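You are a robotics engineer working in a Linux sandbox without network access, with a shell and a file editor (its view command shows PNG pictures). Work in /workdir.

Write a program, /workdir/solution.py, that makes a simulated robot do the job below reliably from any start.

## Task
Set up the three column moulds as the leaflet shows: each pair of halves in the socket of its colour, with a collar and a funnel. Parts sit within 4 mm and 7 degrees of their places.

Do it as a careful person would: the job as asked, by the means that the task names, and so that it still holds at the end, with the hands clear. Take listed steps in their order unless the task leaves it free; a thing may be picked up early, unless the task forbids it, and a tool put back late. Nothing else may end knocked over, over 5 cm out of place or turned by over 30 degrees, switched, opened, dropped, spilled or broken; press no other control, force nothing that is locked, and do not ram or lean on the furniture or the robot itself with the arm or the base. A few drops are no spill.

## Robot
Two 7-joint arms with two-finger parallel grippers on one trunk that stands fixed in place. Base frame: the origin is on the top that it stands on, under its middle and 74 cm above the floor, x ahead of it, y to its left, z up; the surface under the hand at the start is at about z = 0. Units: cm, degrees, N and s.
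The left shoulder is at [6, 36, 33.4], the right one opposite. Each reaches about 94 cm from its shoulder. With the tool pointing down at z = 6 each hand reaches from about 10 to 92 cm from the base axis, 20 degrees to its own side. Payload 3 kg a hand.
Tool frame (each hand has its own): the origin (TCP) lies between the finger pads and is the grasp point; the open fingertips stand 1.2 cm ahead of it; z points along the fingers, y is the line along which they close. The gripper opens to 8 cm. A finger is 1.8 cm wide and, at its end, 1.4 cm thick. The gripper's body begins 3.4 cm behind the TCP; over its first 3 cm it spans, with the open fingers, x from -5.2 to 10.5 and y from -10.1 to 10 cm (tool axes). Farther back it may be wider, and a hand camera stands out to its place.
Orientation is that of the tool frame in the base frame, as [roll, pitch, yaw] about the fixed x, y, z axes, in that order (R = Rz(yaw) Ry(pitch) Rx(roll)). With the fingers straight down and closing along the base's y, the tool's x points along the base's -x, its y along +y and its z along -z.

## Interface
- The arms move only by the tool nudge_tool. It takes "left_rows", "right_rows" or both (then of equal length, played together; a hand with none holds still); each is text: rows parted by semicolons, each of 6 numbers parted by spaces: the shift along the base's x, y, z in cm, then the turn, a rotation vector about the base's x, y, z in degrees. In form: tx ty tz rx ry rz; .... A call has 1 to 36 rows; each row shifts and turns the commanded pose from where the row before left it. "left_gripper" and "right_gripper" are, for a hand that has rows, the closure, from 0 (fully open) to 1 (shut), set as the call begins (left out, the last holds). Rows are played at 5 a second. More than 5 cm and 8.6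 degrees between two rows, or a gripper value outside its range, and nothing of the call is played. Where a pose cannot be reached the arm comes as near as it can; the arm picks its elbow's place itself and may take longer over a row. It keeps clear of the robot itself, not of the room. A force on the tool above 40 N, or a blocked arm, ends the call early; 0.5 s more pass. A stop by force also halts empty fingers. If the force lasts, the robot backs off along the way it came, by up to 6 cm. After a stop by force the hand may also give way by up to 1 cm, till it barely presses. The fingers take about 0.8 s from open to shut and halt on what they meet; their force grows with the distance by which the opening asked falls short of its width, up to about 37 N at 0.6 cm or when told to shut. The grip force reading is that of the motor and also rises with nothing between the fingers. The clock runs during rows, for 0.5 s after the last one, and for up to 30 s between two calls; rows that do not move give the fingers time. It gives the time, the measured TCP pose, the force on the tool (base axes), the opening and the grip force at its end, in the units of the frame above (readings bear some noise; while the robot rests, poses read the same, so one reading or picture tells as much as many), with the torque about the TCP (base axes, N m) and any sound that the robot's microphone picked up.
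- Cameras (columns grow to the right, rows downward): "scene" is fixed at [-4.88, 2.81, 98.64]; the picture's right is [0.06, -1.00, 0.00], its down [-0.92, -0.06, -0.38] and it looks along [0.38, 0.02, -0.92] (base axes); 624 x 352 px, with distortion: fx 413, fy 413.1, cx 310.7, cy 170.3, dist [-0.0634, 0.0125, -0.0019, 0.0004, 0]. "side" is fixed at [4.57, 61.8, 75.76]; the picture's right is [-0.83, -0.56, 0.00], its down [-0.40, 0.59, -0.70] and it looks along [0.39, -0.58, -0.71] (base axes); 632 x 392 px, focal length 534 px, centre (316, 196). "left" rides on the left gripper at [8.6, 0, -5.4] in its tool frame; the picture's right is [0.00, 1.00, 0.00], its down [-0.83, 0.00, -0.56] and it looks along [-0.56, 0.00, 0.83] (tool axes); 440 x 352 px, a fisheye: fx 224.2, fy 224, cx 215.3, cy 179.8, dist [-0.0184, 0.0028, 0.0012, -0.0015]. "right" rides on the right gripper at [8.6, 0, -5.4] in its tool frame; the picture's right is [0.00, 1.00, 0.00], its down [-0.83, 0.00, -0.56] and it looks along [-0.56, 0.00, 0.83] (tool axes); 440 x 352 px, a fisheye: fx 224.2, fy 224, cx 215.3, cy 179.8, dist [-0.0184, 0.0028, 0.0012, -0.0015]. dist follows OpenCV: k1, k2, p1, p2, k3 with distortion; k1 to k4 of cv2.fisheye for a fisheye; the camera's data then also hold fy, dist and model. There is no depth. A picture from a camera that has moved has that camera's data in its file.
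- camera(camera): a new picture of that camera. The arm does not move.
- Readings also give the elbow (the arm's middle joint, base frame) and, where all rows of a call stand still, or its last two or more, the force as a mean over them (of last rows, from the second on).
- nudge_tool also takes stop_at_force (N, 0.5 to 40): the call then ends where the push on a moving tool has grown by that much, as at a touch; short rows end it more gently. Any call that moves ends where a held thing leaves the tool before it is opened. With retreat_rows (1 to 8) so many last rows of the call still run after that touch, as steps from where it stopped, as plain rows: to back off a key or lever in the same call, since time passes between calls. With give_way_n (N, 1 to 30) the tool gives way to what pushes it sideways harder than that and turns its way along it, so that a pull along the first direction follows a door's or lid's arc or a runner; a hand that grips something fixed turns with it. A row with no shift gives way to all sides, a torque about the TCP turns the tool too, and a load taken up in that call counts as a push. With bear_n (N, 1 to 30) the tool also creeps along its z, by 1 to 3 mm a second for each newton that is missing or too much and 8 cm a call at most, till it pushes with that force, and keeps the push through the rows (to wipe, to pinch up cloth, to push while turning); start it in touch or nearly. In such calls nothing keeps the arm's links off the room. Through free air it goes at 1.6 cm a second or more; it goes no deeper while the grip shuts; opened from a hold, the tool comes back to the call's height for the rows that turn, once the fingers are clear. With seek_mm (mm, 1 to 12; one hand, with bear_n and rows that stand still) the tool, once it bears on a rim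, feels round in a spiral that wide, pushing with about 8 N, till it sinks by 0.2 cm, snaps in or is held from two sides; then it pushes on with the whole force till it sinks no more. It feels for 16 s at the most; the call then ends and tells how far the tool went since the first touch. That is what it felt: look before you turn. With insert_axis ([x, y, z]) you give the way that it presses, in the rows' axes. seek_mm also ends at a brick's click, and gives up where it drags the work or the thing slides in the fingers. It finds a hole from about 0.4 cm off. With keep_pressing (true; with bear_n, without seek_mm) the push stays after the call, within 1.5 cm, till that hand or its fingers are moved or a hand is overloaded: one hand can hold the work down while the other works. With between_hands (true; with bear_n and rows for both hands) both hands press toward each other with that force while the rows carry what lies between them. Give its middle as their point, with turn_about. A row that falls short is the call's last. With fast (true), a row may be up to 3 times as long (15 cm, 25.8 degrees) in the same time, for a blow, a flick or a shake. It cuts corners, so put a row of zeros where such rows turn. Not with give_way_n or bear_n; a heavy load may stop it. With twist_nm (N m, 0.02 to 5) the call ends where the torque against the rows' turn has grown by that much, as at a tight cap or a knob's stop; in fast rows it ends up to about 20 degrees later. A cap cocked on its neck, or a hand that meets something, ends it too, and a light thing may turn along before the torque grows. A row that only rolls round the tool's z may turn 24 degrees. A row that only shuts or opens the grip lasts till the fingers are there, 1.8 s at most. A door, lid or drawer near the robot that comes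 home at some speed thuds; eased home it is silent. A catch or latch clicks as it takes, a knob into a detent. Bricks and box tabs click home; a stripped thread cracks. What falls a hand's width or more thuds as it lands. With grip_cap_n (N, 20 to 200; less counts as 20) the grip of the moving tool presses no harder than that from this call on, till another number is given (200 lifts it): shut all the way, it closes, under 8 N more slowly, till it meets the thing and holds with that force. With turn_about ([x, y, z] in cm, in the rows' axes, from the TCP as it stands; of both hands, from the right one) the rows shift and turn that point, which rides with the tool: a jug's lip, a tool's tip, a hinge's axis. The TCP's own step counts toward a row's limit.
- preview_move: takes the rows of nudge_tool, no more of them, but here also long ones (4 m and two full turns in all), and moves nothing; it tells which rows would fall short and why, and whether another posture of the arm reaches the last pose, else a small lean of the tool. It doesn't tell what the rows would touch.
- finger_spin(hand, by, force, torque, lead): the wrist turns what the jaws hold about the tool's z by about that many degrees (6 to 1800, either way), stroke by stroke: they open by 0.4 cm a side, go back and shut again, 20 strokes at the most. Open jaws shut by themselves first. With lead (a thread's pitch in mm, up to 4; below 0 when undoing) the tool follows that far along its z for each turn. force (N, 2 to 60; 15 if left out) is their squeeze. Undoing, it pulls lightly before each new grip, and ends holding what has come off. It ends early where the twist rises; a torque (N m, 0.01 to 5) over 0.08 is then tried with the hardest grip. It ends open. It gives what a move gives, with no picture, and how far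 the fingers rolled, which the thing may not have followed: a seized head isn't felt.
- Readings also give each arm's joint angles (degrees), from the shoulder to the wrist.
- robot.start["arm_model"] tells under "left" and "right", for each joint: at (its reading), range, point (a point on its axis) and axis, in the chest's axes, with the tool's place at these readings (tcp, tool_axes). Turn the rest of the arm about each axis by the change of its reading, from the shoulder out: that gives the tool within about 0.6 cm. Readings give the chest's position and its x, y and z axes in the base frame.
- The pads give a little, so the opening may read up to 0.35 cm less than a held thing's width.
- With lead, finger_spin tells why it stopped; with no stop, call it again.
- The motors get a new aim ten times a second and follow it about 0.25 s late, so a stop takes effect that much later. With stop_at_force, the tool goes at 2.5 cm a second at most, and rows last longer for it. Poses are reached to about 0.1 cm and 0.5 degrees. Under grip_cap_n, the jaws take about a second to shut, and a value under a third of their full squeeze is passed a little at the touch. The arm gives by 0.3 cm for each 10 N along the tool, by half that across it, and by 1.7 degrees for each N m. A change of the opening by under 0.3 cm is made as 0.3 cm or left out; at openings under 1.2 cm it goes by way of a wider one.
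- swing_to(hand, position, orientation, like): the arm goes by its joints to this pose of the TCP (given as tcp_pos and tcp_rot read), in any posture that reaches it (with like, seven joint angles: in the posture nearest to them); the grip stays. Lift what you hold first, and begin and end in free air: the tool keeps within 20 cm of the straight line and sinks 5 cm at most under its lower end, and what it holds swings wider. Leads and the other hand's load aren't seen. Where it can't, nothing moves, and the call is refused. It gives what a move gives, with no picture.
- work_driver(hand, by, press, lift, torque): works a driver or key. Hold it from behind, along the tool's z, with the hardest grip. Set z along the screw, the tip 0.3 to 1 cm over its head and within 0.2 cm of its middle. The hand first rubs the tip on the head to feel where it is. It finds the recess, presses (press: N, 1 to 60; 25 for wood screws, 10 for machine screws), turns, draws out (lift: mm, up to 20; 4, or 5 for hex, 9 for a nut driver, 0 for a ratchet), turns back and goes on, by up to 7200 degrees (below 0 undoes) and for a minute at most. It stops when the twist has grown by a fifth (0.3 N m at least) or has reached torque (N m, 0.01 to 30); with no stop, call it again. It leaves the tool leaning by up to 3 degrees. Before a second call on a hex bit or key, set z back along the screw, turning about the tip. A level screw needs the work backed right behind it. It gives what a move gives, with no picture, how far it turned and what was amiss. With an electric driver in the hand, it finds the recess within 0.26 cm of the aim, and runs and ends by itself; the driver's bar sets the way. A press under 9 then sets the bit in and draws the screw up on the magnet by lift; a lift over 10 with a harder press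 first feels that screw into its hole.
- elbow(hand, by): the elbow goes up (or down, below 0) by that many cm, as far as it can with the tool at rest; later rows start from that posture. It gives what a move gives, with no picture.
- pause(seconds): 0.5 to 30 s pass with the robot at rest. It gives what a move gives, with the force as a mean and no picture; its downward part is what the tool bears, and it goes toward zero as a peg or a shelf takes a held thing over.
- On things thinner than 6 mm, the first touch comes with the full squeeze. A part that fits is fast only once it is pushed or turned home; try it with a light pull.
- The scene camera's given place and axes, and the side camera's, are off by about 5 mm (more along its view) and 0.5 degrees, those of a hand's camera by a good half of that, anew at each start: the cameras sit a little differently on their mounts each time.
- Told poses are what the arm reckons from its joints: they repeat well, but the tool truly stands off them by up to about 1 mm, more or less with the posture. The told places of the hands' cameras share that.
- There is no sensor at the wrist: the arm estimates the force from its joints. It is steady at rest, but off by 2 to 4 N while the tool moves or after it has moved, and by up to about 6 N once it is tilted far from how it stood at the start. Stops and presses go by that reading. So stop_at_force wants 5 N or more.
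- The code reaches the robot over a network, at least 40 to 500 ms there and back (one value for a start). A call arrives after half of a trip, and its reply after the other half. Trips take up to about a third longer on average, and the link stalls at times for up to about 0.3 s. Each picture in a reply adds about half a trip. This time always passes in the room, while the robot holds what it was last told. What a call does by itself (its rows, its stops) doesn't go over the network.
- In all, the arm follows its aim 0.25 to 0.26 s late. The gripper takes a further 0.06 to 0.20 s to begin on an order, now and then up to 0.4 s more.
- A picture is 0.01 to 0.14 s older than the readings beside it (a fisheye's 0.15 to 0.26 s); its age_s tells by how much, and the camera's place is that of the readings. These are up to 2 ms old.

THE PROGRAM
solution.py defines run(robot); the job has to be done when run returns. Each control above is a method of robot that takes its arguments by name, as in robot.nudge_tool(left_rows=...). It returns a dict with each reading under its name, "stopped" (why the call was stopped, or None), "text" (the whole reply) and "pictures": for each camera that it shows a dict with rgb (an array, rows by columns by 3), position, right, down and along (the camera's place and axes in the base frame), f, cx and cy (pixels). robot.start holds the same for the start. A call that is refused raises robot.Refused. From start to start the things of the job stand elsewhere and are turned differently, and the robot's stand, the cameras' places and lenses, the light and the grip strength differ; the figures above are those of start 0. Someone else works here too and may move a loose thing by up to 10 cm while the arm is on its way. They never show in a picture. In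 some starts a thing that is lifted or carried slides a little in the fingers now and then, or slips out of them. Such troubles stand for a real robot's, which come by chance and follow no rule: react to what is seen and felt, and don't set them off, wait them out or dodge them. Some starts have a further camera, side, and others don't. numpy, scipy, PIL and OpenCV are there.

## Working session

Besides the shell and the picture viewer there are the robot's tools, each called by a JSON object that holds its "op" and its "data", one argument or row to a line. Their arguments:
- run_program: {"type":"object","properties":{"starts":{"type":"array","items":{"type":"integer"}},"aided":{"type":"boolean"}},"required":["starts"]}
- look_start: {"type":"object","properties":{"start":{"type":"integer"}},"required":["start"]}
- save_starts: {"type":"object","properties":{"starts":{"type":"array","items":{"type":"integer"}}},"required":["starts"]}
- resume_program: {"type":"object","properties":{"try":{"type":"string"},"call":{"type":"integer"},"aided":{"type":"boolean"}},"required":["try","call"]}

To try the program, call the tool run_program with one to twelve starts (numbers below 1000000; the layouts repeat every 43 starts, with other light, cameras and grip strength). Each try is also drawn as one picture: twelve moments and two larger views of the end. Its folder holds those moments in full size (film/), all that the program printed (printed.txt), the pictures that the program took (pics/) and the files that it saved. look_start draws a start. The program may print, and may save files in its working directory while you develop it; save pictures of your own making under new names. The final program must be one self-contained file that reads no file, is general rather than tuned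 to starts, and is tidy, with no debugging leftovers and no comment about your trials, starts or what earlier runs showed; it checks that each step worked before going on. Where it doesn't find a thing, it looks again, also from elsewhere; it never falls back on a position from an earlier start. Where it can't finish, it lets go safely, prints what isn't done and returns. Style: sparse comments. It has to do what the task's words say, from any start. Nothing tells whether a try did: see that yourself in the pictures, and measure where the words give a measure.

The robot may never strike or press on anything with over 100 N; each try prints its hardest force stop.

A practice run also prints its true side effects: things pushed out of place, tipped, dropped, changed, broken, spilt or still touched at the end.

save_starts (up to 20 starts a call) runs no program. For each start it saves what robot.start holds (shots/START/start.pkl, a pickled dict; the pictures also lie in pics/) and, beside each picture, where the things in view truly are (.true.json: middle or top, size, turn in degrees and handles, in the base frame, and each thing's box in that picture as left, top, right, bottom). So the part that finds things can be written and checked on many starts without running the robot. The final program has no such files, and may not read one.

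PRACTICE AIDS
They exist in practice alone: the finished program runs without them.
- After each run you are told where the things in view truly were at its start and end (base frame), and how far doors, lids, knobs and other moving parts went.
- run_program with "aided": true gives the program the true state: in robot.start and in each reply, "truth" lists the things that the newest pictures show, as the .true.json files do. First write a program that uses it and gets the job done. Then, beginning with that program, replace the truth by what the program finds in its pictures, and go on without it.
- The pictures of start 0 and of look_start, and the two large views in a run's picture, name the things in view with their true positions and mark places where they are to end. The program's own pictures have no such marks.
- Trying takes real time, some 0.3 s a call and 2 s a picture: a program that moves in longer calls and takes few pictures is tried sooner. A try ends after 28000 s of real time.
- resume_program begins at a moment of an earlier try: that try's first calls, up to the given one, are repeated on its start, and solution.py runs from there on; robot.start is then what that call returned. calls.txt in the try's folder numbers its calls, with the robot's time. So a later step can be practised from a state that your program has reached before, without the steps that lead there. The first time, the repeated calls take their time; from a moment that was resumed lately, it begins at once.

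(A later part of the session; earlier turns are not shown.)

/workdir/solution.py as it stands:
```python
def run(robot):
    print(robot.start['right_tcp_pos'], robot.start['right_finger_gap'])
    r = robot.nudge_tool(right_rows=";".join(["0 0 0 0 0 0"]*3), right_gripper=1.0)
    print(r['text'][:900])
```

```bash
cd /workdir && ls && wc -l src/*.py && cat dev/build.sh && cat src/l_job.py
```

```text
__pycache__
dev
pics
runs
shots
solution.py
src
start0
tmp
  135 src/a_head.py
  224 src/b_arm.py
  109 src/c_things.py
   76 src/e_body.py
  113 src/f_shapes.py
  130 src/g_view.py
   91 src/h_fit.py
  238 src/i_search.py
  182 src/j_world.py
  233 src/k_plan.py
  424 src/l_job.py
 1955 total
cd /workdir; cat src/*.py > solution.py; [ "$1" = final ] || cat dev/log.py $1 >> solution.py; python -m py_compile solution.py && wc -l solution.py

# ---------------------------------------------------------------- the job

MIDDLE, FAR_SIDE = (32, 0), {"left": (30, -28), "right": (30, 30)}
# How far a part travels from the rim of its seat till it is home.
DEPTH = {"half": 2.2, "collar": 1.8, "funnel": 1.25}
# How far a part may shift and turn in the fingers, in a grasp that is fit for seating it and in one that is not.
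IN_HAND = {True: (0.5, 0.06, 0.5, 0.6, 8, 0.6), False: (0.5, 0.2, 0.5, 8, 8, 8)}
PROBE_OFFSETS = ((0, 0), (0, 0), (0, 0.12), (0, -0.12), (0.12, 0), (-0.12, 0))
GRIP_FORCE = {"half": 200, "collar": 200, "funnel": 22}
ROUNDS_PER_STEP = 40


def other_hand(hand):
    return HANDS[hand == "left"]


class Job:
    def __init__(self, robot):
        self.body, self.world, self.eyes = Body(robot), World(), {}
        self.hand, self.retreat = "left", None
        self.load = self.taken = self.origin = None
        self.shunned, self.doubted, self.mishaps, self.early_moves = [], [], 0, 0

    # ---- getting about

    def swing(self, hand, q):
        self.hand, self.retreat = hand, None
        for arm, goal in ((other_hand(hand), PARK), (hand, q)):
            if travel(self.body.joints(arm), goal) > (0.5 if arm == hand else 10):
                space = Space(arm, self.body.joints(other_hand(arm)), self.world.tall(), self.world.top())
                carried = self.load and self.load.hand == arm
                self.body.swing(arm, goal, space, self.load_corners() if carried else ())

    def load_corners(self):
        return apply(np.linalg.inv(self.load.grasp.tool), CORNERS * EXTENT[self.load.part.kind])

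    def go_over(self, pick, T):
        """Brings the hand above the pose from which it takes or sets down a part at T."""
        way = way_down(self.world, pick, T)
        q = self.world.work_space(pick.hand).entry(way, self.body.joints(pick.hand))[1]
        self.shunned.append((pick.hand, way[-1]))
        if q is None:
            raise Setback(f"the {pick.part} is out of reach")
        self.swing(pick.hand, q)
        self.retreat = way[0]

    def rise(self):
        if self.retreat is not None:
            retreat, self.retreat = self.retreat, None
            tool = self.body.tool(self.hand)
            height = max(retreat[2, 3] - tool[2, 3], 0)
            self.body.move(self.hand, raised(tool, height))

    # ---- looking

    def look(self):
        picture, tool = self.body.picture(self.hand), self.body.tool(self.hand)
        eye = self.eyes.setdefault(self.hand, Eye(picture, tool))
        if self.load:
            self.load.part.T = tool @ np.linalg.inv(self.load.grasp.tool)
        return View(picture, eye, tool, self.body.opening(self.hand))

    def scan(self, hand, point, height, yaws=(60, 180, 300)):
        """Views of a place from several sides."""
        space, todo, views = Space(hand, PARK, self.world.tall(), self.world.top()), [], []
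        height = max(height, self.world.top() + 5 + 10 * bool(self.load))
        for yaw in yaws:
            for turn in (0, 20, -20, 40, -40):
                T = pose((*point, height), (0, 0, yaw + turn)) @ DOWN @ pose((3, 0, 0))
                cost, q = space.entry([T], self.body.joints(hand))
                if cost < 12 and space.gaps(q[None], ())[0, 1] > 2:
                    todo.append(T)
                    break
        while todo:
            choices = [space.entry([T], self.body.joints(hand))[1] for T in todo]
            nearest = int(np.argmin(travel(self.body.joints(hand), np.array(choices))))
            del todo[nearest]
            self.swing(hand, choices[nearest])
            if not self.load and self.body.opening(hand) < 7.5:
                self.body.grip(hand, 8)
            views.append(self.look())
            if self.load:
                self.check_grip()
                views[-1].cover(self.load.part)
        return views

    def first_look(self):
        """Finds the stand, calibrates each hand's camera on it, and then finds all else."""
        world, everything = self.world, []
        for hand in HANDS:
            tool = self.body.tool(hand)
            if hand not in self.eyes:
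                self.body.play(hand, self.body.rows(hand, [raised(tool, max(42 - tool[2, 3], 0))], 2.5))
        world.things = []
        for hand in HANDS:
            views = self.scan(hand, MIDDLE, 32)
            for point in (FAR_SIDE[hand], (20, 14), (20, -14), FAR_SIDE[other_hand(hand)]):
                views += self.scan(hand, point, 32)
                world.find_fixtures(views, ("stand", "leaflet"))
                if world.one("stand") and world.one("leaflet"):
                    break
            else:
                raise Setback("the stand or the leaflet is not to be seen")
            stand = world.one("stand")
            yaw = np.degrees(np.arctan2(stand.T[1, 0], stand.T[0, 0]))
            close = self.scan(hand, stand.T[:2, 3], 17, (yaw + 90, yaw - 90))
            chosen = close + best_views(views, stand.T[:3, 3], 4)
            if calibrate(self.eyes[hand], stand, chosen, world.things, self.body.rng) < 0.6:
                raise Setback("the stand is not where it was seen")
            everything += views + close
        world.overview = everything
        world.update(everything)
        self.survey(None, everything)

    def stations(self, point):
        if point is not None:
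            yield (np.clip(point[0], 20, 40), np.clip(point[1], -42, 42)), 30
        for place in (MIDDLE, *FAR_SIDE.values(), (20, 18), (20, -18), (38, 40), (38, -40)):
            for hint in self.world.hints[:2]:
                yield hint, 20
            yield place, 32

    def survey(self, point, views=()):
        """Looks over the place, if one is given, and then elsewhere till every thing is accounted for."""
        views, visited = list(views), []
        for place, height in self.stations(point):
            if views and not self.world.missing():
                return
            if all(np.linalg.norm(np.r_[place, height] - done) > 4 for done in visited):
                visited.append(np.r_[place, height])
                fresh = self.scan(self.hand, place, height)
                if len(fresh) < 2 and not self.load:
                    fresh += self.scan(other_hand(self.hand), place, height)
                views += fresh
                if fresh:
                    self.world.update(views)

    def check_surroundings(self, view):
        gone = [thing for thing in self.world.displaced_things(view) if thing not in self.doubted]
        self.doubted += gone
        if gone:
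            raise Setback(f"the {gone[0]} is not where it was")

    # ---- picking up

    def holds(self, pick):
        return abs(self.body.opening(pick.hand) - pick.grasp.width) < min(0.75, 0.6 * pick.grasp.width)

    def check_grip(self):
        if not self.holds(self.load):
            raise Setback(f"the {self.load.part} has left the fingers")

    def pick_up(self, pick):
        hand, part, grasp = pick
        planned, views = part.T, []
        self.go_over(pick, planned)
        self.body.grip(hand, grasp.opening)
        for near in (False, True):
            if near:
                low = clear_of(part, part.T, part.T @ grasp.tool)
                self.body.move(hand, raised(low, self.retreat[2, 3] - low[2, 3]), low)
            views.append(self.look())
            self.check_surroundings(views[-1])
            if not self.world.follow(part, views) or presence(part, views[-1:], self.world.things) < 0.45:
                self.world.things.remove(part)
                raise Setback(f"the {part} is not where it was")
            tight = np.isinf(clearance_cost(part, part.T, grasp, self.world.solids(part)))
            if part.seat or tight or np.dot(apart(planned, part.T), (1, 0.1)) > 3:
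                return self.rise()
        tool = part.T @ grasp.tool
        self.body.move(hand, clear_of(part, part.T, tool))
        self.body.feel(hand, tool, step=0.4, force=8)
        if not self.body.arrived(hand, tool, 0.35):
            raise Setback(f"the fingers did not get round the {part}")
        if grasp.shove is not None:
            return self.shove(pick)
        self.body.grip(hand, 0, grip_cap_n=GRIP_FORCE[part.kind])
        if not self.holds(pick):
            self.body.grip(hand, grasp.opening)
            raise Setback(f"the fingers did not shut on the {part}")
        self.shunned.pop()
        self.world.things.remove(part)
        self.load = self.taken = pick
        self.origin, self.world.held, self.mishaps = part.T, part, 0
        self.body.move(hand, raised(self.body.tool(hand), 2.5), step=1)
        self.rise()

    def shove(self, pick):
        hand, part, grasp = pick
        start = self.body.tool(hand)
        self.body.feel(hand, displaced(start, grasp.shove + 0.5 * unit(grasp.shove)), step=0.3)
        part.T = displaced(part.T, difference(start, self.body.tool(hand))[0] - 0.5 * unit(grasp.shove))
        tool = displaced(self.body.tool(hand), -0.5 * unit(grasp.shove))
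        self.body.move(hand, tool, clear_of(part, part.T, tool), step=1)
        self.recover()

    # ---- putting down

    def look_at_load(self, close=False):
        """A view, from which the held part's pose in the fingers is measured anew. Close views show less of it."""
        view = self.look()
        self.check_grip()
        (_, part, grasp), things = self.load, self.world.things
        part.score = agreement(part, [view], things)[0]
        holds = [grasp.tool] if grasp.fits or part.kind == "funnel" else [grasp.tool, squared(grasp.tool)]
        for swings, least in (((0, 9, -9), 0.3), ((0, 20, -20, 35, -35, 50, -50, 70, -70), 0.45)):
            slides = [raised(view.tool, -down) @ spin("y", swung) @ np.linalg.inv(hold)
                      for hold in holds for down in (0, 0.4, 0.8, 1.3, 2, -0.4) for swung in swings]
            trial = copy.copy(part)
            best_fit(trial, slides, [view], things, (8, 6, 4, 3, 2, 1.5), IN_HAND[grasp.fits], view.tool[:3, :3])
            if trial.score > max(least, part.score + (0.06 if close else -0.05)):
                part.T, part.score = trial.T, trial.score
            if part.score > 0.45:
                break
        if part.score < 0.3 and not close:
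            raise Setback(f"the {part} cannot be made out in the fingers")
        self.load = self.load._replace(grasp=grasp._replace(tool=np.linalg.solve(part.T, view.tool)))
        view.cover(part)
        return view

    def aim(self, goal, views):
        """The poses in which the held part enters its seat and ends in it, by the latest views."""
        world, part, stand = self.world, self.load.part, self.world.one("stand")
        halves = world.seated("half", goal.seat)
        if not world.follow(stand, views) or not all(world.track(half, views) for half in halves):
            raise Setback(f"the {goal.seat} socket is not as it was")
        T = min(seats(part.kind, goal.seat, stand), key=lambda T: np.dot(apart(T, goal.T), (1, 0.1)))
        if part.kind != "half":
            necks = [apply(half.T, np.array([[0, -0.9, 4.6]]))[0] for half in halves]
            twist = np.mean([np.arcsin(np.cross(stand.T[:3, 0], h.T[:3, 0])[2] * np.sign(stand.T[:3, 0] @ h.T[:3, 0]))
                             for h in halves])
            T = displaced(T, (np.mean(necks, 0) - T[:3, 3]) * (1, 1, 0), (0, 0, np.degrees(twist)))
            return T, T
        entry = T @ pose((0, 0.08, 0))
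        if not halves:
            return entry, entry
        x, y, _ = np.linalg.solve(T, halves[0].T)[:3, 3]
        return entry, T @ pose((np.clip(x, -0.15, 0.15), np.clip(y + 1.78, -0.2, 0.08), 0))

    def seat_load(self, goal):
        hand, part, _ = self.load
        depth, stand = DEPTH[part.kind], self.world.one("stand")
        views = [self.look_at_load()]
        self.check_surroundings(views[0])
        entry, _ = self.aim(goal, views)
        beside = pose(entry[:3, 1] * 0.5 * bool(part.kind == "half" and self.world.seated("half", goal.seat)))
        low = beside @ raised(entry, depth + 2.5) @ self.load.grasp.tool
        self.body.move(hand, raised(low, max(self.body.tool(hand)[2, 3] - low[2, 3], 0)), step=1.5)
        self.body.feel(hand, low, step=0.5, force=10)
        for offset in PROBE_OFFSETS:
            for height in (depth + 0.6, None):
                views = views[:1] + [self.look_at_load(close=True)]
                entry, end = (pose(stand.T[:3, :2] @ offset) @ T @ self.load.grasp.tool for T in self.aim(goal, views))
                if height:
                    self.body.feel(hand, raised(entry, height), step=0.4, force=8)
            self.body.feel(hand, raised(entry, depth + 0.4), raised(entry, 0.9), raised(end, 0.5), raised(end, -0.6))
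            self.check_grip()
            if self.body.tool(hand)[2, 3] < end[2, 3] + 0.35:
                return
            self.body.move(hand, raised(entry, depth + 1.2), step=0.6)
        self.mishaps += 2
        raise Setback(f"the {part} does not go into its place")

    def lower_load(self, goal):
        self.check_surroundings(self.look_at_load())
        tool = goal.T @ self.load.grasp.tool
        self.body.move(self.hand, raised(tool, self.body.tool(self.hand)[2, 3] - tool[2, 3]), raised(tool, 2))
        self.body.feel(self.hand, raised(tool, -0.8))
        self.check_grip()
        if self.body.tool(self.hand)[2, 3] > tool[2, 3] + 0.8:
            raise Setback(f"there is something under the {self.load.part}")

    def release(self):
        hand, part, grasp = self.load
        part.T = self.body.tool(hand) @ np.linalg.inv(grasp.tool)
        self.body.grip(hand, grasp.opening)
        self.world.things.append(part)
        self.load, self.world.held, self.mishaps = None, None, 0
        self.body.move(hand, clear_of(part, part.T, self.body.tool(hand)), step=1)

    def put_down(self, goal):
        part = self.load.part
        self.go_over(self.load, goal.T)
        (self.seat_load if goal.seat else self.lower_load)(goal)
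        if goal.seat:
            self.shunned.pop()
        self.release()
        part.seat = goal.seat
        views = [self.look()]
        self.rise()
        views.append(self.look())
        if goal.seat:
            self.world.follow(self.world.one("stand"), views)
        if not self.world.follow(part, views) or part.seat != goal.seat:
            raise Setback(f"the {part} did not stay where it was put")

    def set_down_by_feel(self):
        self.retreat = self.body.tool(self.hand)
        self.body.feel(self.hand, raised(self.retreat, -self.retreat[2, 3]), step=0.4)
        self.release()

    def put_back(self):
        self.load = self.taken
        self.go_over(self.load, self.origin)
        self.set_down_by_feel()
        self.recover()

    # ---- deciding

    def in_the_way(self, colour):
        column = box(2.5, 2.1, (SOCKET_FLOOR, 18), self.world.one("stand").T @ pose((SOCKET_X[colour], 0, 0)))
        return [part for part in self.world.loose() if box_gap(part.solids(), [column]) < -0.1]

    def choose_pick(self, kind, colour):
        world, planner = self.world, Planner(self.world, self.body, self.shunned)
        parts = [part for part in world.loose() if (kind, colour) in world.steps_for(part)]
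        if not parts or not world.one("stand"):
            raise Setback(f"no {kind} is to be seen for the {colour} column")
        # What the finished columns would put out of reach is moved away while there is room.
        for part in world.loose():
            if part not in parts and self.early_moves < 8 and apart(part.T, world.one("stand").T)[0] < 28:
                if planner.at_turn(part, -1).hemmed_in(part, part.T) and (plan := planner.pick_to_move(part)):
                    self.early_moves += 1
                    return plan[1]
        blocking = self.in_the_way(colour)
        # After three failed tries in a row, the part is first moved to a handier place.
        if len(blocking) < 2 and all(part in parts for part in blocking) and self.mishaps % 4 < 3:
            # Of two halves the more awkward goes first, while an empty socket leaves the fingers more room.
            choices = [[part] for part in blocking or parts] if kind == "half" else [blocking or parts]
            plans = [plan for choice in choices if (plan := planner.pick_for(choice, planner.seat_goals(kind, colour)))]
            if plans:
                return max(plans, key=lambda plan: plan[0])[1]
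        distance = {other: min(apart(other.T, part.T)[0] for part in blocking or parts) for other in world.loose()}
        for part in sorted(distance, key=distance.get):
            if distance[part] < 14 and (plan := planner.pick_to_move(part)):
                return plan[1]
        for part in blocking or parts:
            if plan := planner.pick_to_shove(part):
                return plan[1]
        raise Setback(f"there is no way to take a {kind} for the {colour} column")

    def choose_goal(self, step):
        """The held part's seat if it can go there, or else a place on the table."""
        part, planner = self.load.part, Planner(self.world, self.body, self.shunned)
        best = None
        if self.mishaps < 3 and step in self.world.steps_for(part):
            if self.world.one("stand") and not self.in_the_way(step[1]):
                best = planner.goal_for(self.load, planner.seat_goals(*step))
        best = best or planner.goal_for(self.load, planner.rest_goals(part, self.origin))
        if not best:
            raise Setback(f"there is nowhere to put the {part}")
        return best[1]

    def recover(self):
        point = self.body.tool(self.hand)[:2, 3]
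        if self.load and not self.holds(self.load):
            self.load.part.T = self.origin
            self.world.things.append(self.load.part)
            self.load = self.world.held = None
        self.rise()
        if self.world.overview:
            self.survey(point)

    def inspect(self):
        stand = self.world.one("stand")
        self.world.update(self.scan(self.hand, stand.T[:2, 3], 24))

    def work(self):
        rounds, troubled, inspected = Counter(), False, False
        while self.world.undone() or not inspected:
            step = (self.world.undone() + [None])[0]
            rounds[step] += 1
            if rounds[step] > ROUNDS_PER_STEP:
                return
            try:
                if troubled:
                    self.recover()
                elif not self.world.overview:
                    self.first_look()
                elif self.load and self.mishaps > 5:
                    self.put_back()
                elif self.load:
                    self.look_at_load()
                    self.put_down(self.choose_goal(step))
                elif step:
                    self.pick_up(self.choose_pick(*step))
                else:
                    self.inspect()
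                troubled, inspected = False, not (step or troubled)
            except Setback as setback:
                print(f"Setback: {setback}")
                troubled, self.mishaps = True, self.mishaps + 1

    def let_go(self):
        """Sets down what is still held: on a free place if that works, else on what lies under it."""
        try:
            self.rise()
            if self.load and self.holds(self.load):
                self.put_down(self.choose_goal(None))
        except Setback as setback:
            print(f"Setback: {setback}")
            if self.load and self.holds(self.load):
                self.set_down_by_feel()

    def finish(self):
        try:
            self.let_go()
            self.rise()
            self.swing(self.hand, PARK)
        except Setback as setback:
            print(f"Setback: {setback}")
        for kind, colour in self.world.undone():
            print(f"Not done: the {colour} column's {'halves' if kind == 'half' else kind}")
        if not self.world.undone():
            print("All three moulds are set up.")


def run(robot):
    job = Job(robot)
    try:
        job.work()
    finally:
        job.finish()
```

```bash
cd /workdir && cat src/i_search.py src/j_world.py
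```

```text
# ---------------------------------------------------------------- searching the table

CELL = 0.4
GRID_LOW, GRID_SIZE = np.array([4, -58, 0.2]), (150, 290, 42)
PART_COUNT = {("half", "green"): 2, ("half", "yellow"): 2, ("half", "purple"): 2, ("collar", None): 3, ("funnel", None): 3}
HOLDERS = {"half": ("rack", "stand"), "collar": (), "funnel": ("tray", "half")}
REST_HEIGHTS = {"half": {"table": 5.5, "rack": 6.3, "stand": SEAT_HEIGHT["half"]},
                "collar": {"table": 0.8, "tray": 2.4, "stand": SEAT_HEIGHT["collar"]},
                "funnel": {"table": 2.25, "tray": 2.6, "stand": SEAT_HEIGHT["funnel"]}}


def evidence(views, names):
    """For each material, how surely the views together put it in each cell of the space over the table."""
    cells = np.indices(GRID_SIZE, np.float32).reshape(3, -1).T * CELL + GRID_LOW.astype(np.float32)
    sums, weights = np.zeros((2, len(names), len(cells)), np.float32)
    for view in views:
        free = np.ones(view.rgb.shape[:2], np.float32)
        for quad in view.project(view.gripper):
            cv2.fillConvexPoly(free, np.rint(quad).astype(np.int32), 0)
        free = cv2.erode(free, np.ones((9, 9)))
        coloured = np.max([view.likeness[name] for name in COLOURS + ("funnel",)], 0)
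        distance = np.linalg.norm(cells - view.camera[:3, 3].astype(np.float32), axis=1)
        for near in np.array_split(np.flatnonzero(distance < 58), 20):
            pixels = view.project(cells[near])
            shown = view.shows(pixels)
            near, (column, row) = near[shown], np.rint(pixels[shown]).astype(int).T
            weight = free[row, column] * (30 / np.maximum(distance[near], 25)) ** 2
            for k, name in enumerate(names):
                own = view.likeness[name][row, column]
                sums[k, near] += weight * own
                weights[k, near] += weight * (1 - 0.6 * np.maximum(coloured[row, column] - own, 0))
    return {name: (total / (weight + 0.15)) ** 2 for name, total, weight in zip(names, sums, weights)}


def cell_offsets(points):
    return np.rint(points / CELL).astype(np.int32) @ np.array([GRID_SIZE[1] * GRID_SIZE[2], GRID_SIZE[2], 1], np.int32)


def cell_places(index):
    return np.stack(np.unravel_index(index, GRID_SIZE), -1) * CELL + GRID_LOW


def summed(volume, offsets, anchors):
    return sum(volume.take(offset + anchors, mode="clip") for offset in offsets)


def around(x, y, z):
    return np.vstack([grid((-x, x), np.linspace(-y, y, 7)[1:-1], z), grid(np.linspace(-x, x, 7)[1:-1], (-y, y), z)])


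# Where a fixture shows which material: (material, weight, points).
SIGNS = {
    "stand": [(colour, 1, grid(x + np.array([-1.4, 0, 1.4]), (-3.65, 3.65), 3.3)) for colour, x in SOCKET_X.items()]
             + [("white", 1, grid((-12, -4.25, 4.25, 12), (-4, -2, 0, 2, 4), 3.3)), ("white", -1, around(14.2, 6.2, 3.3))],
    "rack": [("wood", 1, around(6.7, 7.7, 2.6)), ("wood", 0.5, grid((-4, 0, 4), (-2.8, 2.8), 2.6)),
             ("wood", -1, around(8.5, 9.5, 2.6))],
    "tray": [("wood", 1, around(6.8, 9.3, 1.4)), ("wood", 0.5, grid(0, (-7, -3.3, 0, 3.3, 7), 1.4)),
             ("wood", -1, around(8.5, 11, 1.4))],
    "leaflet": [("white", 1, apply(LEAFLET_FACE, grid(np.linspace(-20, 20, 15), 0, (0.9, 6, 12)))),
                ("white", 1, apply(LEAFLET_FACE, grid((-20, 20), 0, np.arange(1, 13, 2)))),
                ("white", -1, apply(LEAFLET_FACE, grid((-22.5, 22.5), 0, np.arange(1, 9, 2)))),
                ("white", -1, grid(np.linspace(-20, 20, 15), -11, 0.2))],
}


def sign_score(thing, views):
    """How well the views show the fixture's materials where they belong."""
    score = 0
    for name, weight, points in SIGNS[thing.kind]:
        pixels = [view.project(apply(thing.T, points)) for view in views]
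        values = [sample(view.likeness[name], at[view.shows(at)]) for view, at in zip(views, pixels)]
        score += weight * np.concatenate(values + [[0]]).mean()
    return score


def find_fixture(kind, found, views, others):
    """The fixture, where it agrees best with the views."""
    anchors = cell_offsets(grid(np.arange(0, GRID_SIZE[0], 2), np.arange(0, GRID_SIZE[1], 2), 0) * CELL)
    turns = spin("z", np.arange(0, 180 if kind in ("rack", "tray") else 360, 4))
    scores = np.zeros((len(turns), len(anchors)), np.float32)
    for name, weight, points in SIGNS[kind]:
        for score, offsets in zip(scores, cell_offsets(apply(turns, points) - (0, 0, GRID_LOW[2]))):
            score += weight * summed(found[name], offsets, anchors) / len(points)
    places = cell_places(anchors) * (1, 1, 0)
    scores[:, point_gap(places, solids_of(t for t in others if t.kind not in EXTENT)) < 3] = -9
    starts = []
    for turn, anchor in zip(*np.unravel_index(np.argsort(-scores, axis=None)[:300], scores.shape)):
        T = pose(places[anchor]) @ turns[turn]
        if len(starts) < 5 and all(np.dot(apart(T, other), (1, 0.1)) > 3 for other in starts):
            starts.append(T)
    tried = [Thing(kind, None, T) for T in starts]
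    for thing in tried:
        fit(thing, views, others, UPRIGHT, (8, 6, 4, 3, 2))
        thing.score = agreement(thing, views, others)[0]
    return max(tried, key=lambda thing: thing.score + sign_score(thing, views))


def orientations(step, most, rolls):
    """Poses whose z axes lean by up to most degrees, about step apart, each with these rolls."""
    leans = [spin("z", a) @ spin("y", lean) for lean in np.arange(0, most + 1, step)
             for a in np.linspace(0, 360, max(round(360 / step * np.sin(np.radians(lean))), 1), endpoint=False)]
    return (np.array(leans)[:, None] @ spin("z", np.asarray(rolls, float))).reshape(-1, 4, 4)


# The search poses of a part, points in its material (the first is the anchor) and points just outside it.
Probe = namedtuple("Probe", "turns inside outside twins")
PROBES = {
    "half": Probe(orientations(11.25, 90, np.arange(0, 180, 15)),
                  np.vstack([[(0, 0, 0)], grid((-1.7, 1.7), 0, (5.1, -5.1, 2)), grid((-1.7, 1.7), (-0.5, 0.5), (-3, 0, 4.8))]),
                  np.vstack([grid((-2.9, 2.9), 0, (-4, 0, 3, 5)), grid((-1.3, 1.3), (-1.6, 1.6), (-4, 0, 3, 5)),
                             grid((-1.5, 0, 1.5), 0, (-6.3, 6.3))]),
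                  pose(turn=[(0, 0, 0), (0, 0, 180), (180, 0, 0), (0, 180, 0)])),
    "collar": Probe(orientations(15, 90, np.arange(0, 360, 10)),
                    np.vstack([[(0, 1.92, 0.4)], grid((-2.3, 2.3), (-1.9, 1.9), 0.4), [(0, -1.92, 0.4)],
                               around(2.32, 1.92, (-0.4, 0.5))]),
                    np.vstack([around(3.3, 2.9, 0.6), around(2.3, 1.9, 1.8)[::2], around(1, 0.6, 0.8)[::5]]), np.eye(4)[None]),
    "funnel": Probe(orientations(15, 180, [0]),
                    np.vstack([[(0, 0, 0)], ring(circle(2.1, np.r_[0:360:90]), 1.9), [(0, 0, -1.9), (0, 0, -1.2)],
                               ring(circle(2.1, np.r_[45:360:90]), 1.9), ring(circle(1.1, np.r_[0:360:90]), -0.3)]),
                    np.vstack([ring(circle(r, np.r_[0:360:45]), z) for r, z in ((3.1, 1.8), (2.3, -0.8), (1.5, -2), (2, 3))]),
                    np.eye(4)[None]),
}


def likely_poses(kind, found, vague, count):
    """Distinct poses in which a part fills the cells found for its material and leaves those round it empty."""
    turns, inside, outside, twins = PROBES[kind]
    contrast = found - uniform_filter(found.reshape(GRID_SIZE), (15, 15, 1)).ravel()
    anchors = np.flatnonzero(contrast > 0.15)
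    anchors = anchors[np.argsort(-contrast[anchors])[:8000]].astype(np.int32)
    within, without = (cell_offsets(apply(turns, points - inside[0])) for points in (inside, outside))
    filled = np.maximum(found, vague)
    rough = np.zeros((len(turns), len(anchors)), np.float32)
    for row, ins, outs in zip(rough, within[:, :7], without[:, ::len(outside) // 5]):
        row += summed(filled, ins, anchors) - summed(found, outs, anchors)
    turn, anchor = np.nonzero(rough > max(1, np.percentile(rough[::5, ::3], 96) if rough.size else 0))
    anchor = anchors[anchor]
    score = (summed(filled, (column[turn] for column in within.T), anchor) / len(inside)
             - summed(found, (column[turn] for column in without.T), anchor) / len(outside)
             + 0.1 * (turns[turn, 2, 2] > 0.999))
    order = np.argsort(-score)[:60000]
    poses = pose(cell_places(anchor[order])) @ turns[turn[order]] @ pose(-inside[0])
    poses = poses[(poses[:, 2, :3] @ inside.T).min(1) + poses[:, 2, 3] > -0.2]
    chosen, nearby = [], np.zeros(len(poses))
    while len(poses) and len(chosen) * len(twins) < count:
        best = poses[0].copy()
        chosen.append(best)
        distance = np.linalg.norm(poses[:, :3, 3] - best[:3, 3], axis=1)
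        alike = np.einsum("nij,ij->nj", poses[:, :3, :3], best[:3, :3])
        alike = alike[:, 2] > 0.85 if kind == "funnel" else np.abs(alike).min(1) > 0.93
        nearby += distance < 2.5
        keep = ~(alike & (distance < 1.1)) & (nearby * len(twins) < 10)
        poses, nearby = poses[keep], nearby[keep]
    return [T @ twin for T in chosen for twin in twins]


def best_views(views, point, count, within=np.inf):
    def distance(view):
        return np.linalg.norm(view.camera[:3, 3] - point)

    shown = [view for view in views if view.shows(view.project(point), 14) and not view.hidden(point[None], [])[0]]
    return sorted((view for view in shown if distance(view) < within), key=distance)[:count]


def overlap(first, second):
    return box_gap(first.solids(), second.solids()) < -0.35 and apart(first.T, second.T)[0] < 8


def cells_in(boxes):
    filled = np.zeros(GRID_SIZE, bool)
    for frame, half in boxes:
        corners = (apply(frame, CORNERS * half) - GRID_LOW) / CELL
        low, high = np.clip([corners.min(0), corners.max(0) + 1], 0, GRID_SIZE).astype(int)
        places = (np.moveaxis(np.indices(high - low), 0, -1) + low) * CELL + GRID_LOW
        filled[tuple(map(slice, low, high))] |= point_gap(places, [(frame, half)]) == 0
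    return filled.ravel()


def best_fit(part, starts, views, others, radii=(4, 3, 2, 1.5), spread=FREE, axes=np.eye(3)):
    """Fits the part from each start and keeps the best; in doubt, the upright or the first."""
    results = []
    firm = [TABLE] + solids_of(t for t in others if t.kind not in (*EXTENT, *HOLDERS[part.kind]))
    for part.T in starts:
        fit(part, views, others, spread, radii, axes)
        score = agreement(part, views, others)[0] - (box_gap(part.solids(), firm) < -0.6)
        results.append((score + 0.05 * (part.T[2, 2] > 0.98) + 0.02 * (not results), score, part.T))
    _, part.score, part.T = max(results, key=lambda result: result[0])


def polish(part, views, others):
    """Tries the part's look-alike poses, and poses a little way off, for a better fit."""
    best_fit(part, part.T @ PROBES[part.kind].twins, views, others)
    nudges = np.vstack([np.eye(3), -np.eye(3)])
    for _ in range(3):
        before = part.score
        starts = [*displaced(part.T, 0.5 * nudges), *displaced(part.T, (0, 0, 0), 14 * nudges)]
        best_fit(part, [part.T] + starts, views, others)
        if part.score < before + 0.02:
            break


def settle(part, views, others, *earlier):
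    """Sets the part level on what it stands on, if the views bear that out about as well as its free pose."""
    levels, results = REST_HEIGHTS[part.kind], [(part.score - 0.12, part.score, part.T)]
    for T in (part.T, *earlier):
        under = [t.kind for t in others if t.kind in levels and point_gap(T[:3, 3] * (1, 1, 0), t.solids()) < 0.05]
        drop = T[2, 3] - levels[(under + ["table"])[0]]
        if lean_of(T) < 11 and abs(drop) < 0.8:
            part.T = raised(levelled(T), -drop)
            fit(part, views, others, RESTING, (6, 4, 2.5, 1.5, 1.5))
            results.append((agreement(part, views, others)[0],) * 2 + (part.T,))
    _, part.score, part.T = max(results, key=lambda result: result[0])


def find_parts(kind, colour, wanted, found, views, others):
    """The likeliest further parts of one sort, the surest first."""
    def apart_from_all(part):
        return not any(overlap(part, other) for other in parts + others if other.kind in EXTENT)

    vague = np.float32(0.4) * cells_in(solids_of(t for t in others if t.kind in HOLDERS[kind]))
    found = found * ~cells_in(solids_of(others) + FEET)
    tried, parts = [], []
    for T in likely_poses(kind, found, vague, 20 * wanted + 30):
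        near = best_views(views, T[:3, 3], 4)
        if len(near) > 1:
            tried.append(Thing(kind, colour, T))
            best_fit(tried[-1], [T], near, others, (4, 3, 2))
    for part in sorted(tried, key=lambda part: -part.score):
        if len(parts) <= wanted and part.score > 0.2 and apart_from_all(part):
            near = best_views(views, part.T[:3, 3], 5)
            polish(part, near, others + parts)
            settle(part, near, others + parts)
            afloat = box_gap(part.solids(), [TABLE] + solids_of(others + parts)) > 0.6
            part.score -= 0.15 * afloat + max(0.75 - presence(part, near, others + parts), 0)
            if apart_from_all(part):
                parts.append(part)
    return sorted(parts, key=lambda part: -part.score)

# ---------------------------------------------------------------- what is known of the table

STEPS = [(kind, colour) for kind in ("half", "collar", "funnel") for colour in COLOURS]
FIXTURES = ("stand", "leaflet", "tray", "rack")
SURE = {"half": 0.42, "collar": 0.56, "funnel": 0.52, **dict.fromkeys(FIXTURES, 0.35)}
WALL = box((62, 90), 90, (0, 150))
UNKNOWN_HEIGHT, HALF_HEIGHT = 27, 12.2


class World:
    def __init__(self):
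        self.things, self.held, self.hints, self.overview = [], None, [], []

    def one(self, kind):
        return next((thing for thing in self.things if thing.kind == kind), None)

    def loose(self):
        return [thing for thing in self.things if thing.kind in EXTENT and not thing.seat]

    def seated(self, kind, colour):
        return [thing for thing in self.things if thing.kind == kind and thing.seat == colour]

    def undone(self):
        return [step for step in STEPS if len(self.seated(*step)) < 1 + (step[0] == "half")]

    def steps_for(self, part):
        return [(kind, colour) for kind, colour in self.undone() if kind == part.kind and part.colour in (None, colour)]

    def foreseen(self, step):
        """The table as it will be when the step's turn comes."""
        earlier, later = self.undone()[:self.undone().index(step)], copy.copy(self)
        used = [part for part in self.loose() if set(self.steps_for(part)) <= set(earlier)]
        later.things = [thing for thing in self.things if thing not in used]
        for kind, colour in earlier if self.one("stand") else ():
            for T in seats(kind, colour, self.one("stand"))[:1 + (kind == "half")]:
                later.things.append(Thing(kind, colour if kind == "half" else None, T, colour))
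        return later

    def missing(self):
        known = Counter((thing.kind, thing.colour) for thing in self.things + [self.held] if thing)
        return Counter({**{(kind, None): 1 for kind in FIXTURES}, **PART_COUNT}) - known

    def solids(self, *but):
        return [TABLE] + solids_of(thing for thing in self.things if thing not in but)

    def tall(self):
        return self.one("leaflet").solids() if self.one("leaflet") else [WALL]

    def top(self, but=None):
        if not self.one("leaflet"):
            return UNKNOWN_HEIGHT
        tops = [height_range(t.solids())[1] for t in self.things if t is not but and t.kind != "leaflet"]
        return max(tops + [HALF_HEIGHT if self.missing() else STAND_TOP])

    def work_space(self, hand):
        standing = [(t.T, np.array(EXTENT[t.kind])) for t in self.things
                    if t.kind in EXTENT and height_range(t.solids())[1] > 5.5]
        return Space(hand, PARK, self.tall() + standing, 5)

    def hover(self, tool, part, T):
        """The height to which the tool must rise till the hand and a part that it holds at T clear all else."""
        low, high = height_range(placed(T, SOLIDS[part.kind]))
        lowest = height_range(placed(tool, HAND_BODY + finger_boxes(8)))[0] - 1
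        return tool[2, 3] + max(self.top(part) - min(low, lowest), high - lowest) + 2.7

    def judge(self, part):
        """Notes the column, if any, on which the part is in its place."""
        part.seat = None
        for colour in ([part.colour] if part.colour else COLOURS) if self.one("stand") else ():
            distance, angle = apart(np.array(seats(part.kind, colour, self.one("stand"))), part.T)
            if part.kind == "funnel":
                angle = np.degrees(np.arccos(part.T[2, 2].clip(-1, 1)))
            if ((distance < 0.36) & (angle < 5)).any():
                part.seat = colour

    def shift_seated(self, before):
        for part in self.things:
            if part.seat:
                part.T = self.one("stand").T @ np.linalg.solve(before, part.T)

    def follow(self, thing, views):
        """Fits the thing anew; tells whether the views, as far as they show its place, still show it there."""
        others, before = self.things, thing.T
        if thing.kind in EXTENT:
            best_fit(thing, [before], views, others, (5, 3.5, 2.5, 1.5, 1.5))
            settle(thing, views, others, before)
            if thing.score < SURE[thing.kind] + 0.1:
                kept, thing.T = (thing.score, thing.T), before
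                polish(thing, views, others)
                settle(thing, views, others)
                if thing.score < kept[0] + 0.08:
                    thing.score, thing.T = kept
        elif agreement(thing, views, others)[1] < 45:
            return True
        else:
            fit(thing, views, others, UPRIGHT, (6, 4, 3, 2, 1.5))
            thing.score = agreement(thing, views, others)[0]
        if thing.score < SURE[thing.kind] - 0.1:
            thing.T = before
            if thing.kind in FIXTURES or presence(thing, views, others) < 0.65:
                return False
        if thing.kind == "stand":
            self.shift_seated(before)
        elif thing.kind in EXTENT:
            self.judge(thing)
        return True

    def track(self, part, views):
        """Corrects a seated part's pose a little; tells whether the views, as far as they show it, agree."""
        before = part.T
        fit(part, views, self.things, (0.1, 0.1, 0.01, 0.15, 0.15, 0.3))
        if agreement(part, views, self.things)[0] < 0.25 or apart(before, part.T)[0] > 0.4:
            part.T = before
        return presence(part, views, self.things) > 0.3

    def covered(self, part):
        above = {"half": "collar", "collar": "funnel"}.get(part.kind)
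        return bool(part.seat and self.seated(above, part.seat))

    def displaced_things(self, view):
        """The things that the view ought to show well, and does not show where they were."""
        def gone(thing):
            if thing.kind in EXTENT:
                return not self.covered(thing) and presence(thing, [view], self.things) < 0.2
            copy, others = Thing(thing.kind, None, thing.T), [other for other in self.things if other is not thing]
            fit(copy, [view], others, (0.1, 0.1, 0.05, 0.5, 0.5, 1))
            score, count = agreement(copy, [view], others)
            return count > 45 and score < 0.15

        return [t for t in self.things if np.linalg.norm(t.T[:3, 3] - view.camera[:3, 3]) < 36 and gone(t)]

    def review(self, views, fixtures):
        """Drops the fixtures, or else the parts, that the views do not bear out."""
        for thing in [t for t in self.things[::-1] if (t.kind in FIXTURES) == fixtures]:
            near = best_views(views, thing.T[:3, 3], 5, 48)
            if len(near) > 1 and not self.covered(thing) and agreement(thing, near, self.things)[1] > 60:
                steady = thing.seat and self.track(thing, near) and agreement(thing, near, self.things)[0] > SURE[thing.kind]
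                if not steady and not self.follow(thing, near):
                    self.things.remove(thing)

    def find_fixtures(self, views, kinds):
        kinds = [kind for kind in kinds if not self.one(kind)]
        found = evidence(views, COLOURS + ("white", "wood")) if kinds else None
        for kind in kinds:
            fixture = find_fixture(kind, found, views, self.things)
            if fixture.score > SURE[kind]:
                self.things.append(fixture)

    def update(self, views):
        """Checks what is known against the views, and searches them for what is missing."""
        stand = self.one("stand")
        self.review(views, True)
        self.find_fixtures(views, FIXTURES)
        if stand and self.one("stand") not in (stand, None):
            self.shift_seated(stand.T)
        self.review(views, False)
        self.hints = []
        sorts = {sort: count for sort, count in self.missing().items() if sort[0] in EXTENT}
        materials = [colour or {"collar": "dark"}.get(kind, kind) for kind, colour in sorts]
        found = evidence(views, materials) if sorts else None
        for ((kind, colour), count), material in zip(sorts.items(), materials):
            for part in find_parts(kind, colour, count, found[material], views, self.things)[:count]:
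                if part.score > SURE[kind]:
                    self.judge(part)
                    self.things.append(part)
                else:
                    self.hints.append(part.T[:2, 3])

    def free_spots(self, near):
        """Places on the bare table with room round them, the handiest first."""
        spots = grid(np.arange(16, 45, 2), np.arange(-46, 47, 2), 0)
        room = point_gap(spots, solids_of(self.things) + FEET + FINGER_ZONES)
        cost = np.linalg.norm(spots - near * (1, 1, 0), axis=1) / 12 + np.maximum(11 - room, 0) / 1.5
        cost += np.linalg.norm(spots - (30, 0, 0), axis=1) / 12
        patch, chosen = grid(np.arange(-4, 5), np.arange(-4, 5), 0), []
        for spot in spots[[i for i in np.argsort(cost) if room[i] > 4]]:
            if len(chosen) < 8 and all(np.linalg.norm(spot - other) > 6 + len(chosen) for other in chosen):
                views = best_views(self.overview, spot, 5)
                if any(sample(v.likeness["table"], v.project(spot + patch)).mean() > 0.93 for v in views):
                    chosen.append(spot)
        return chosen
```

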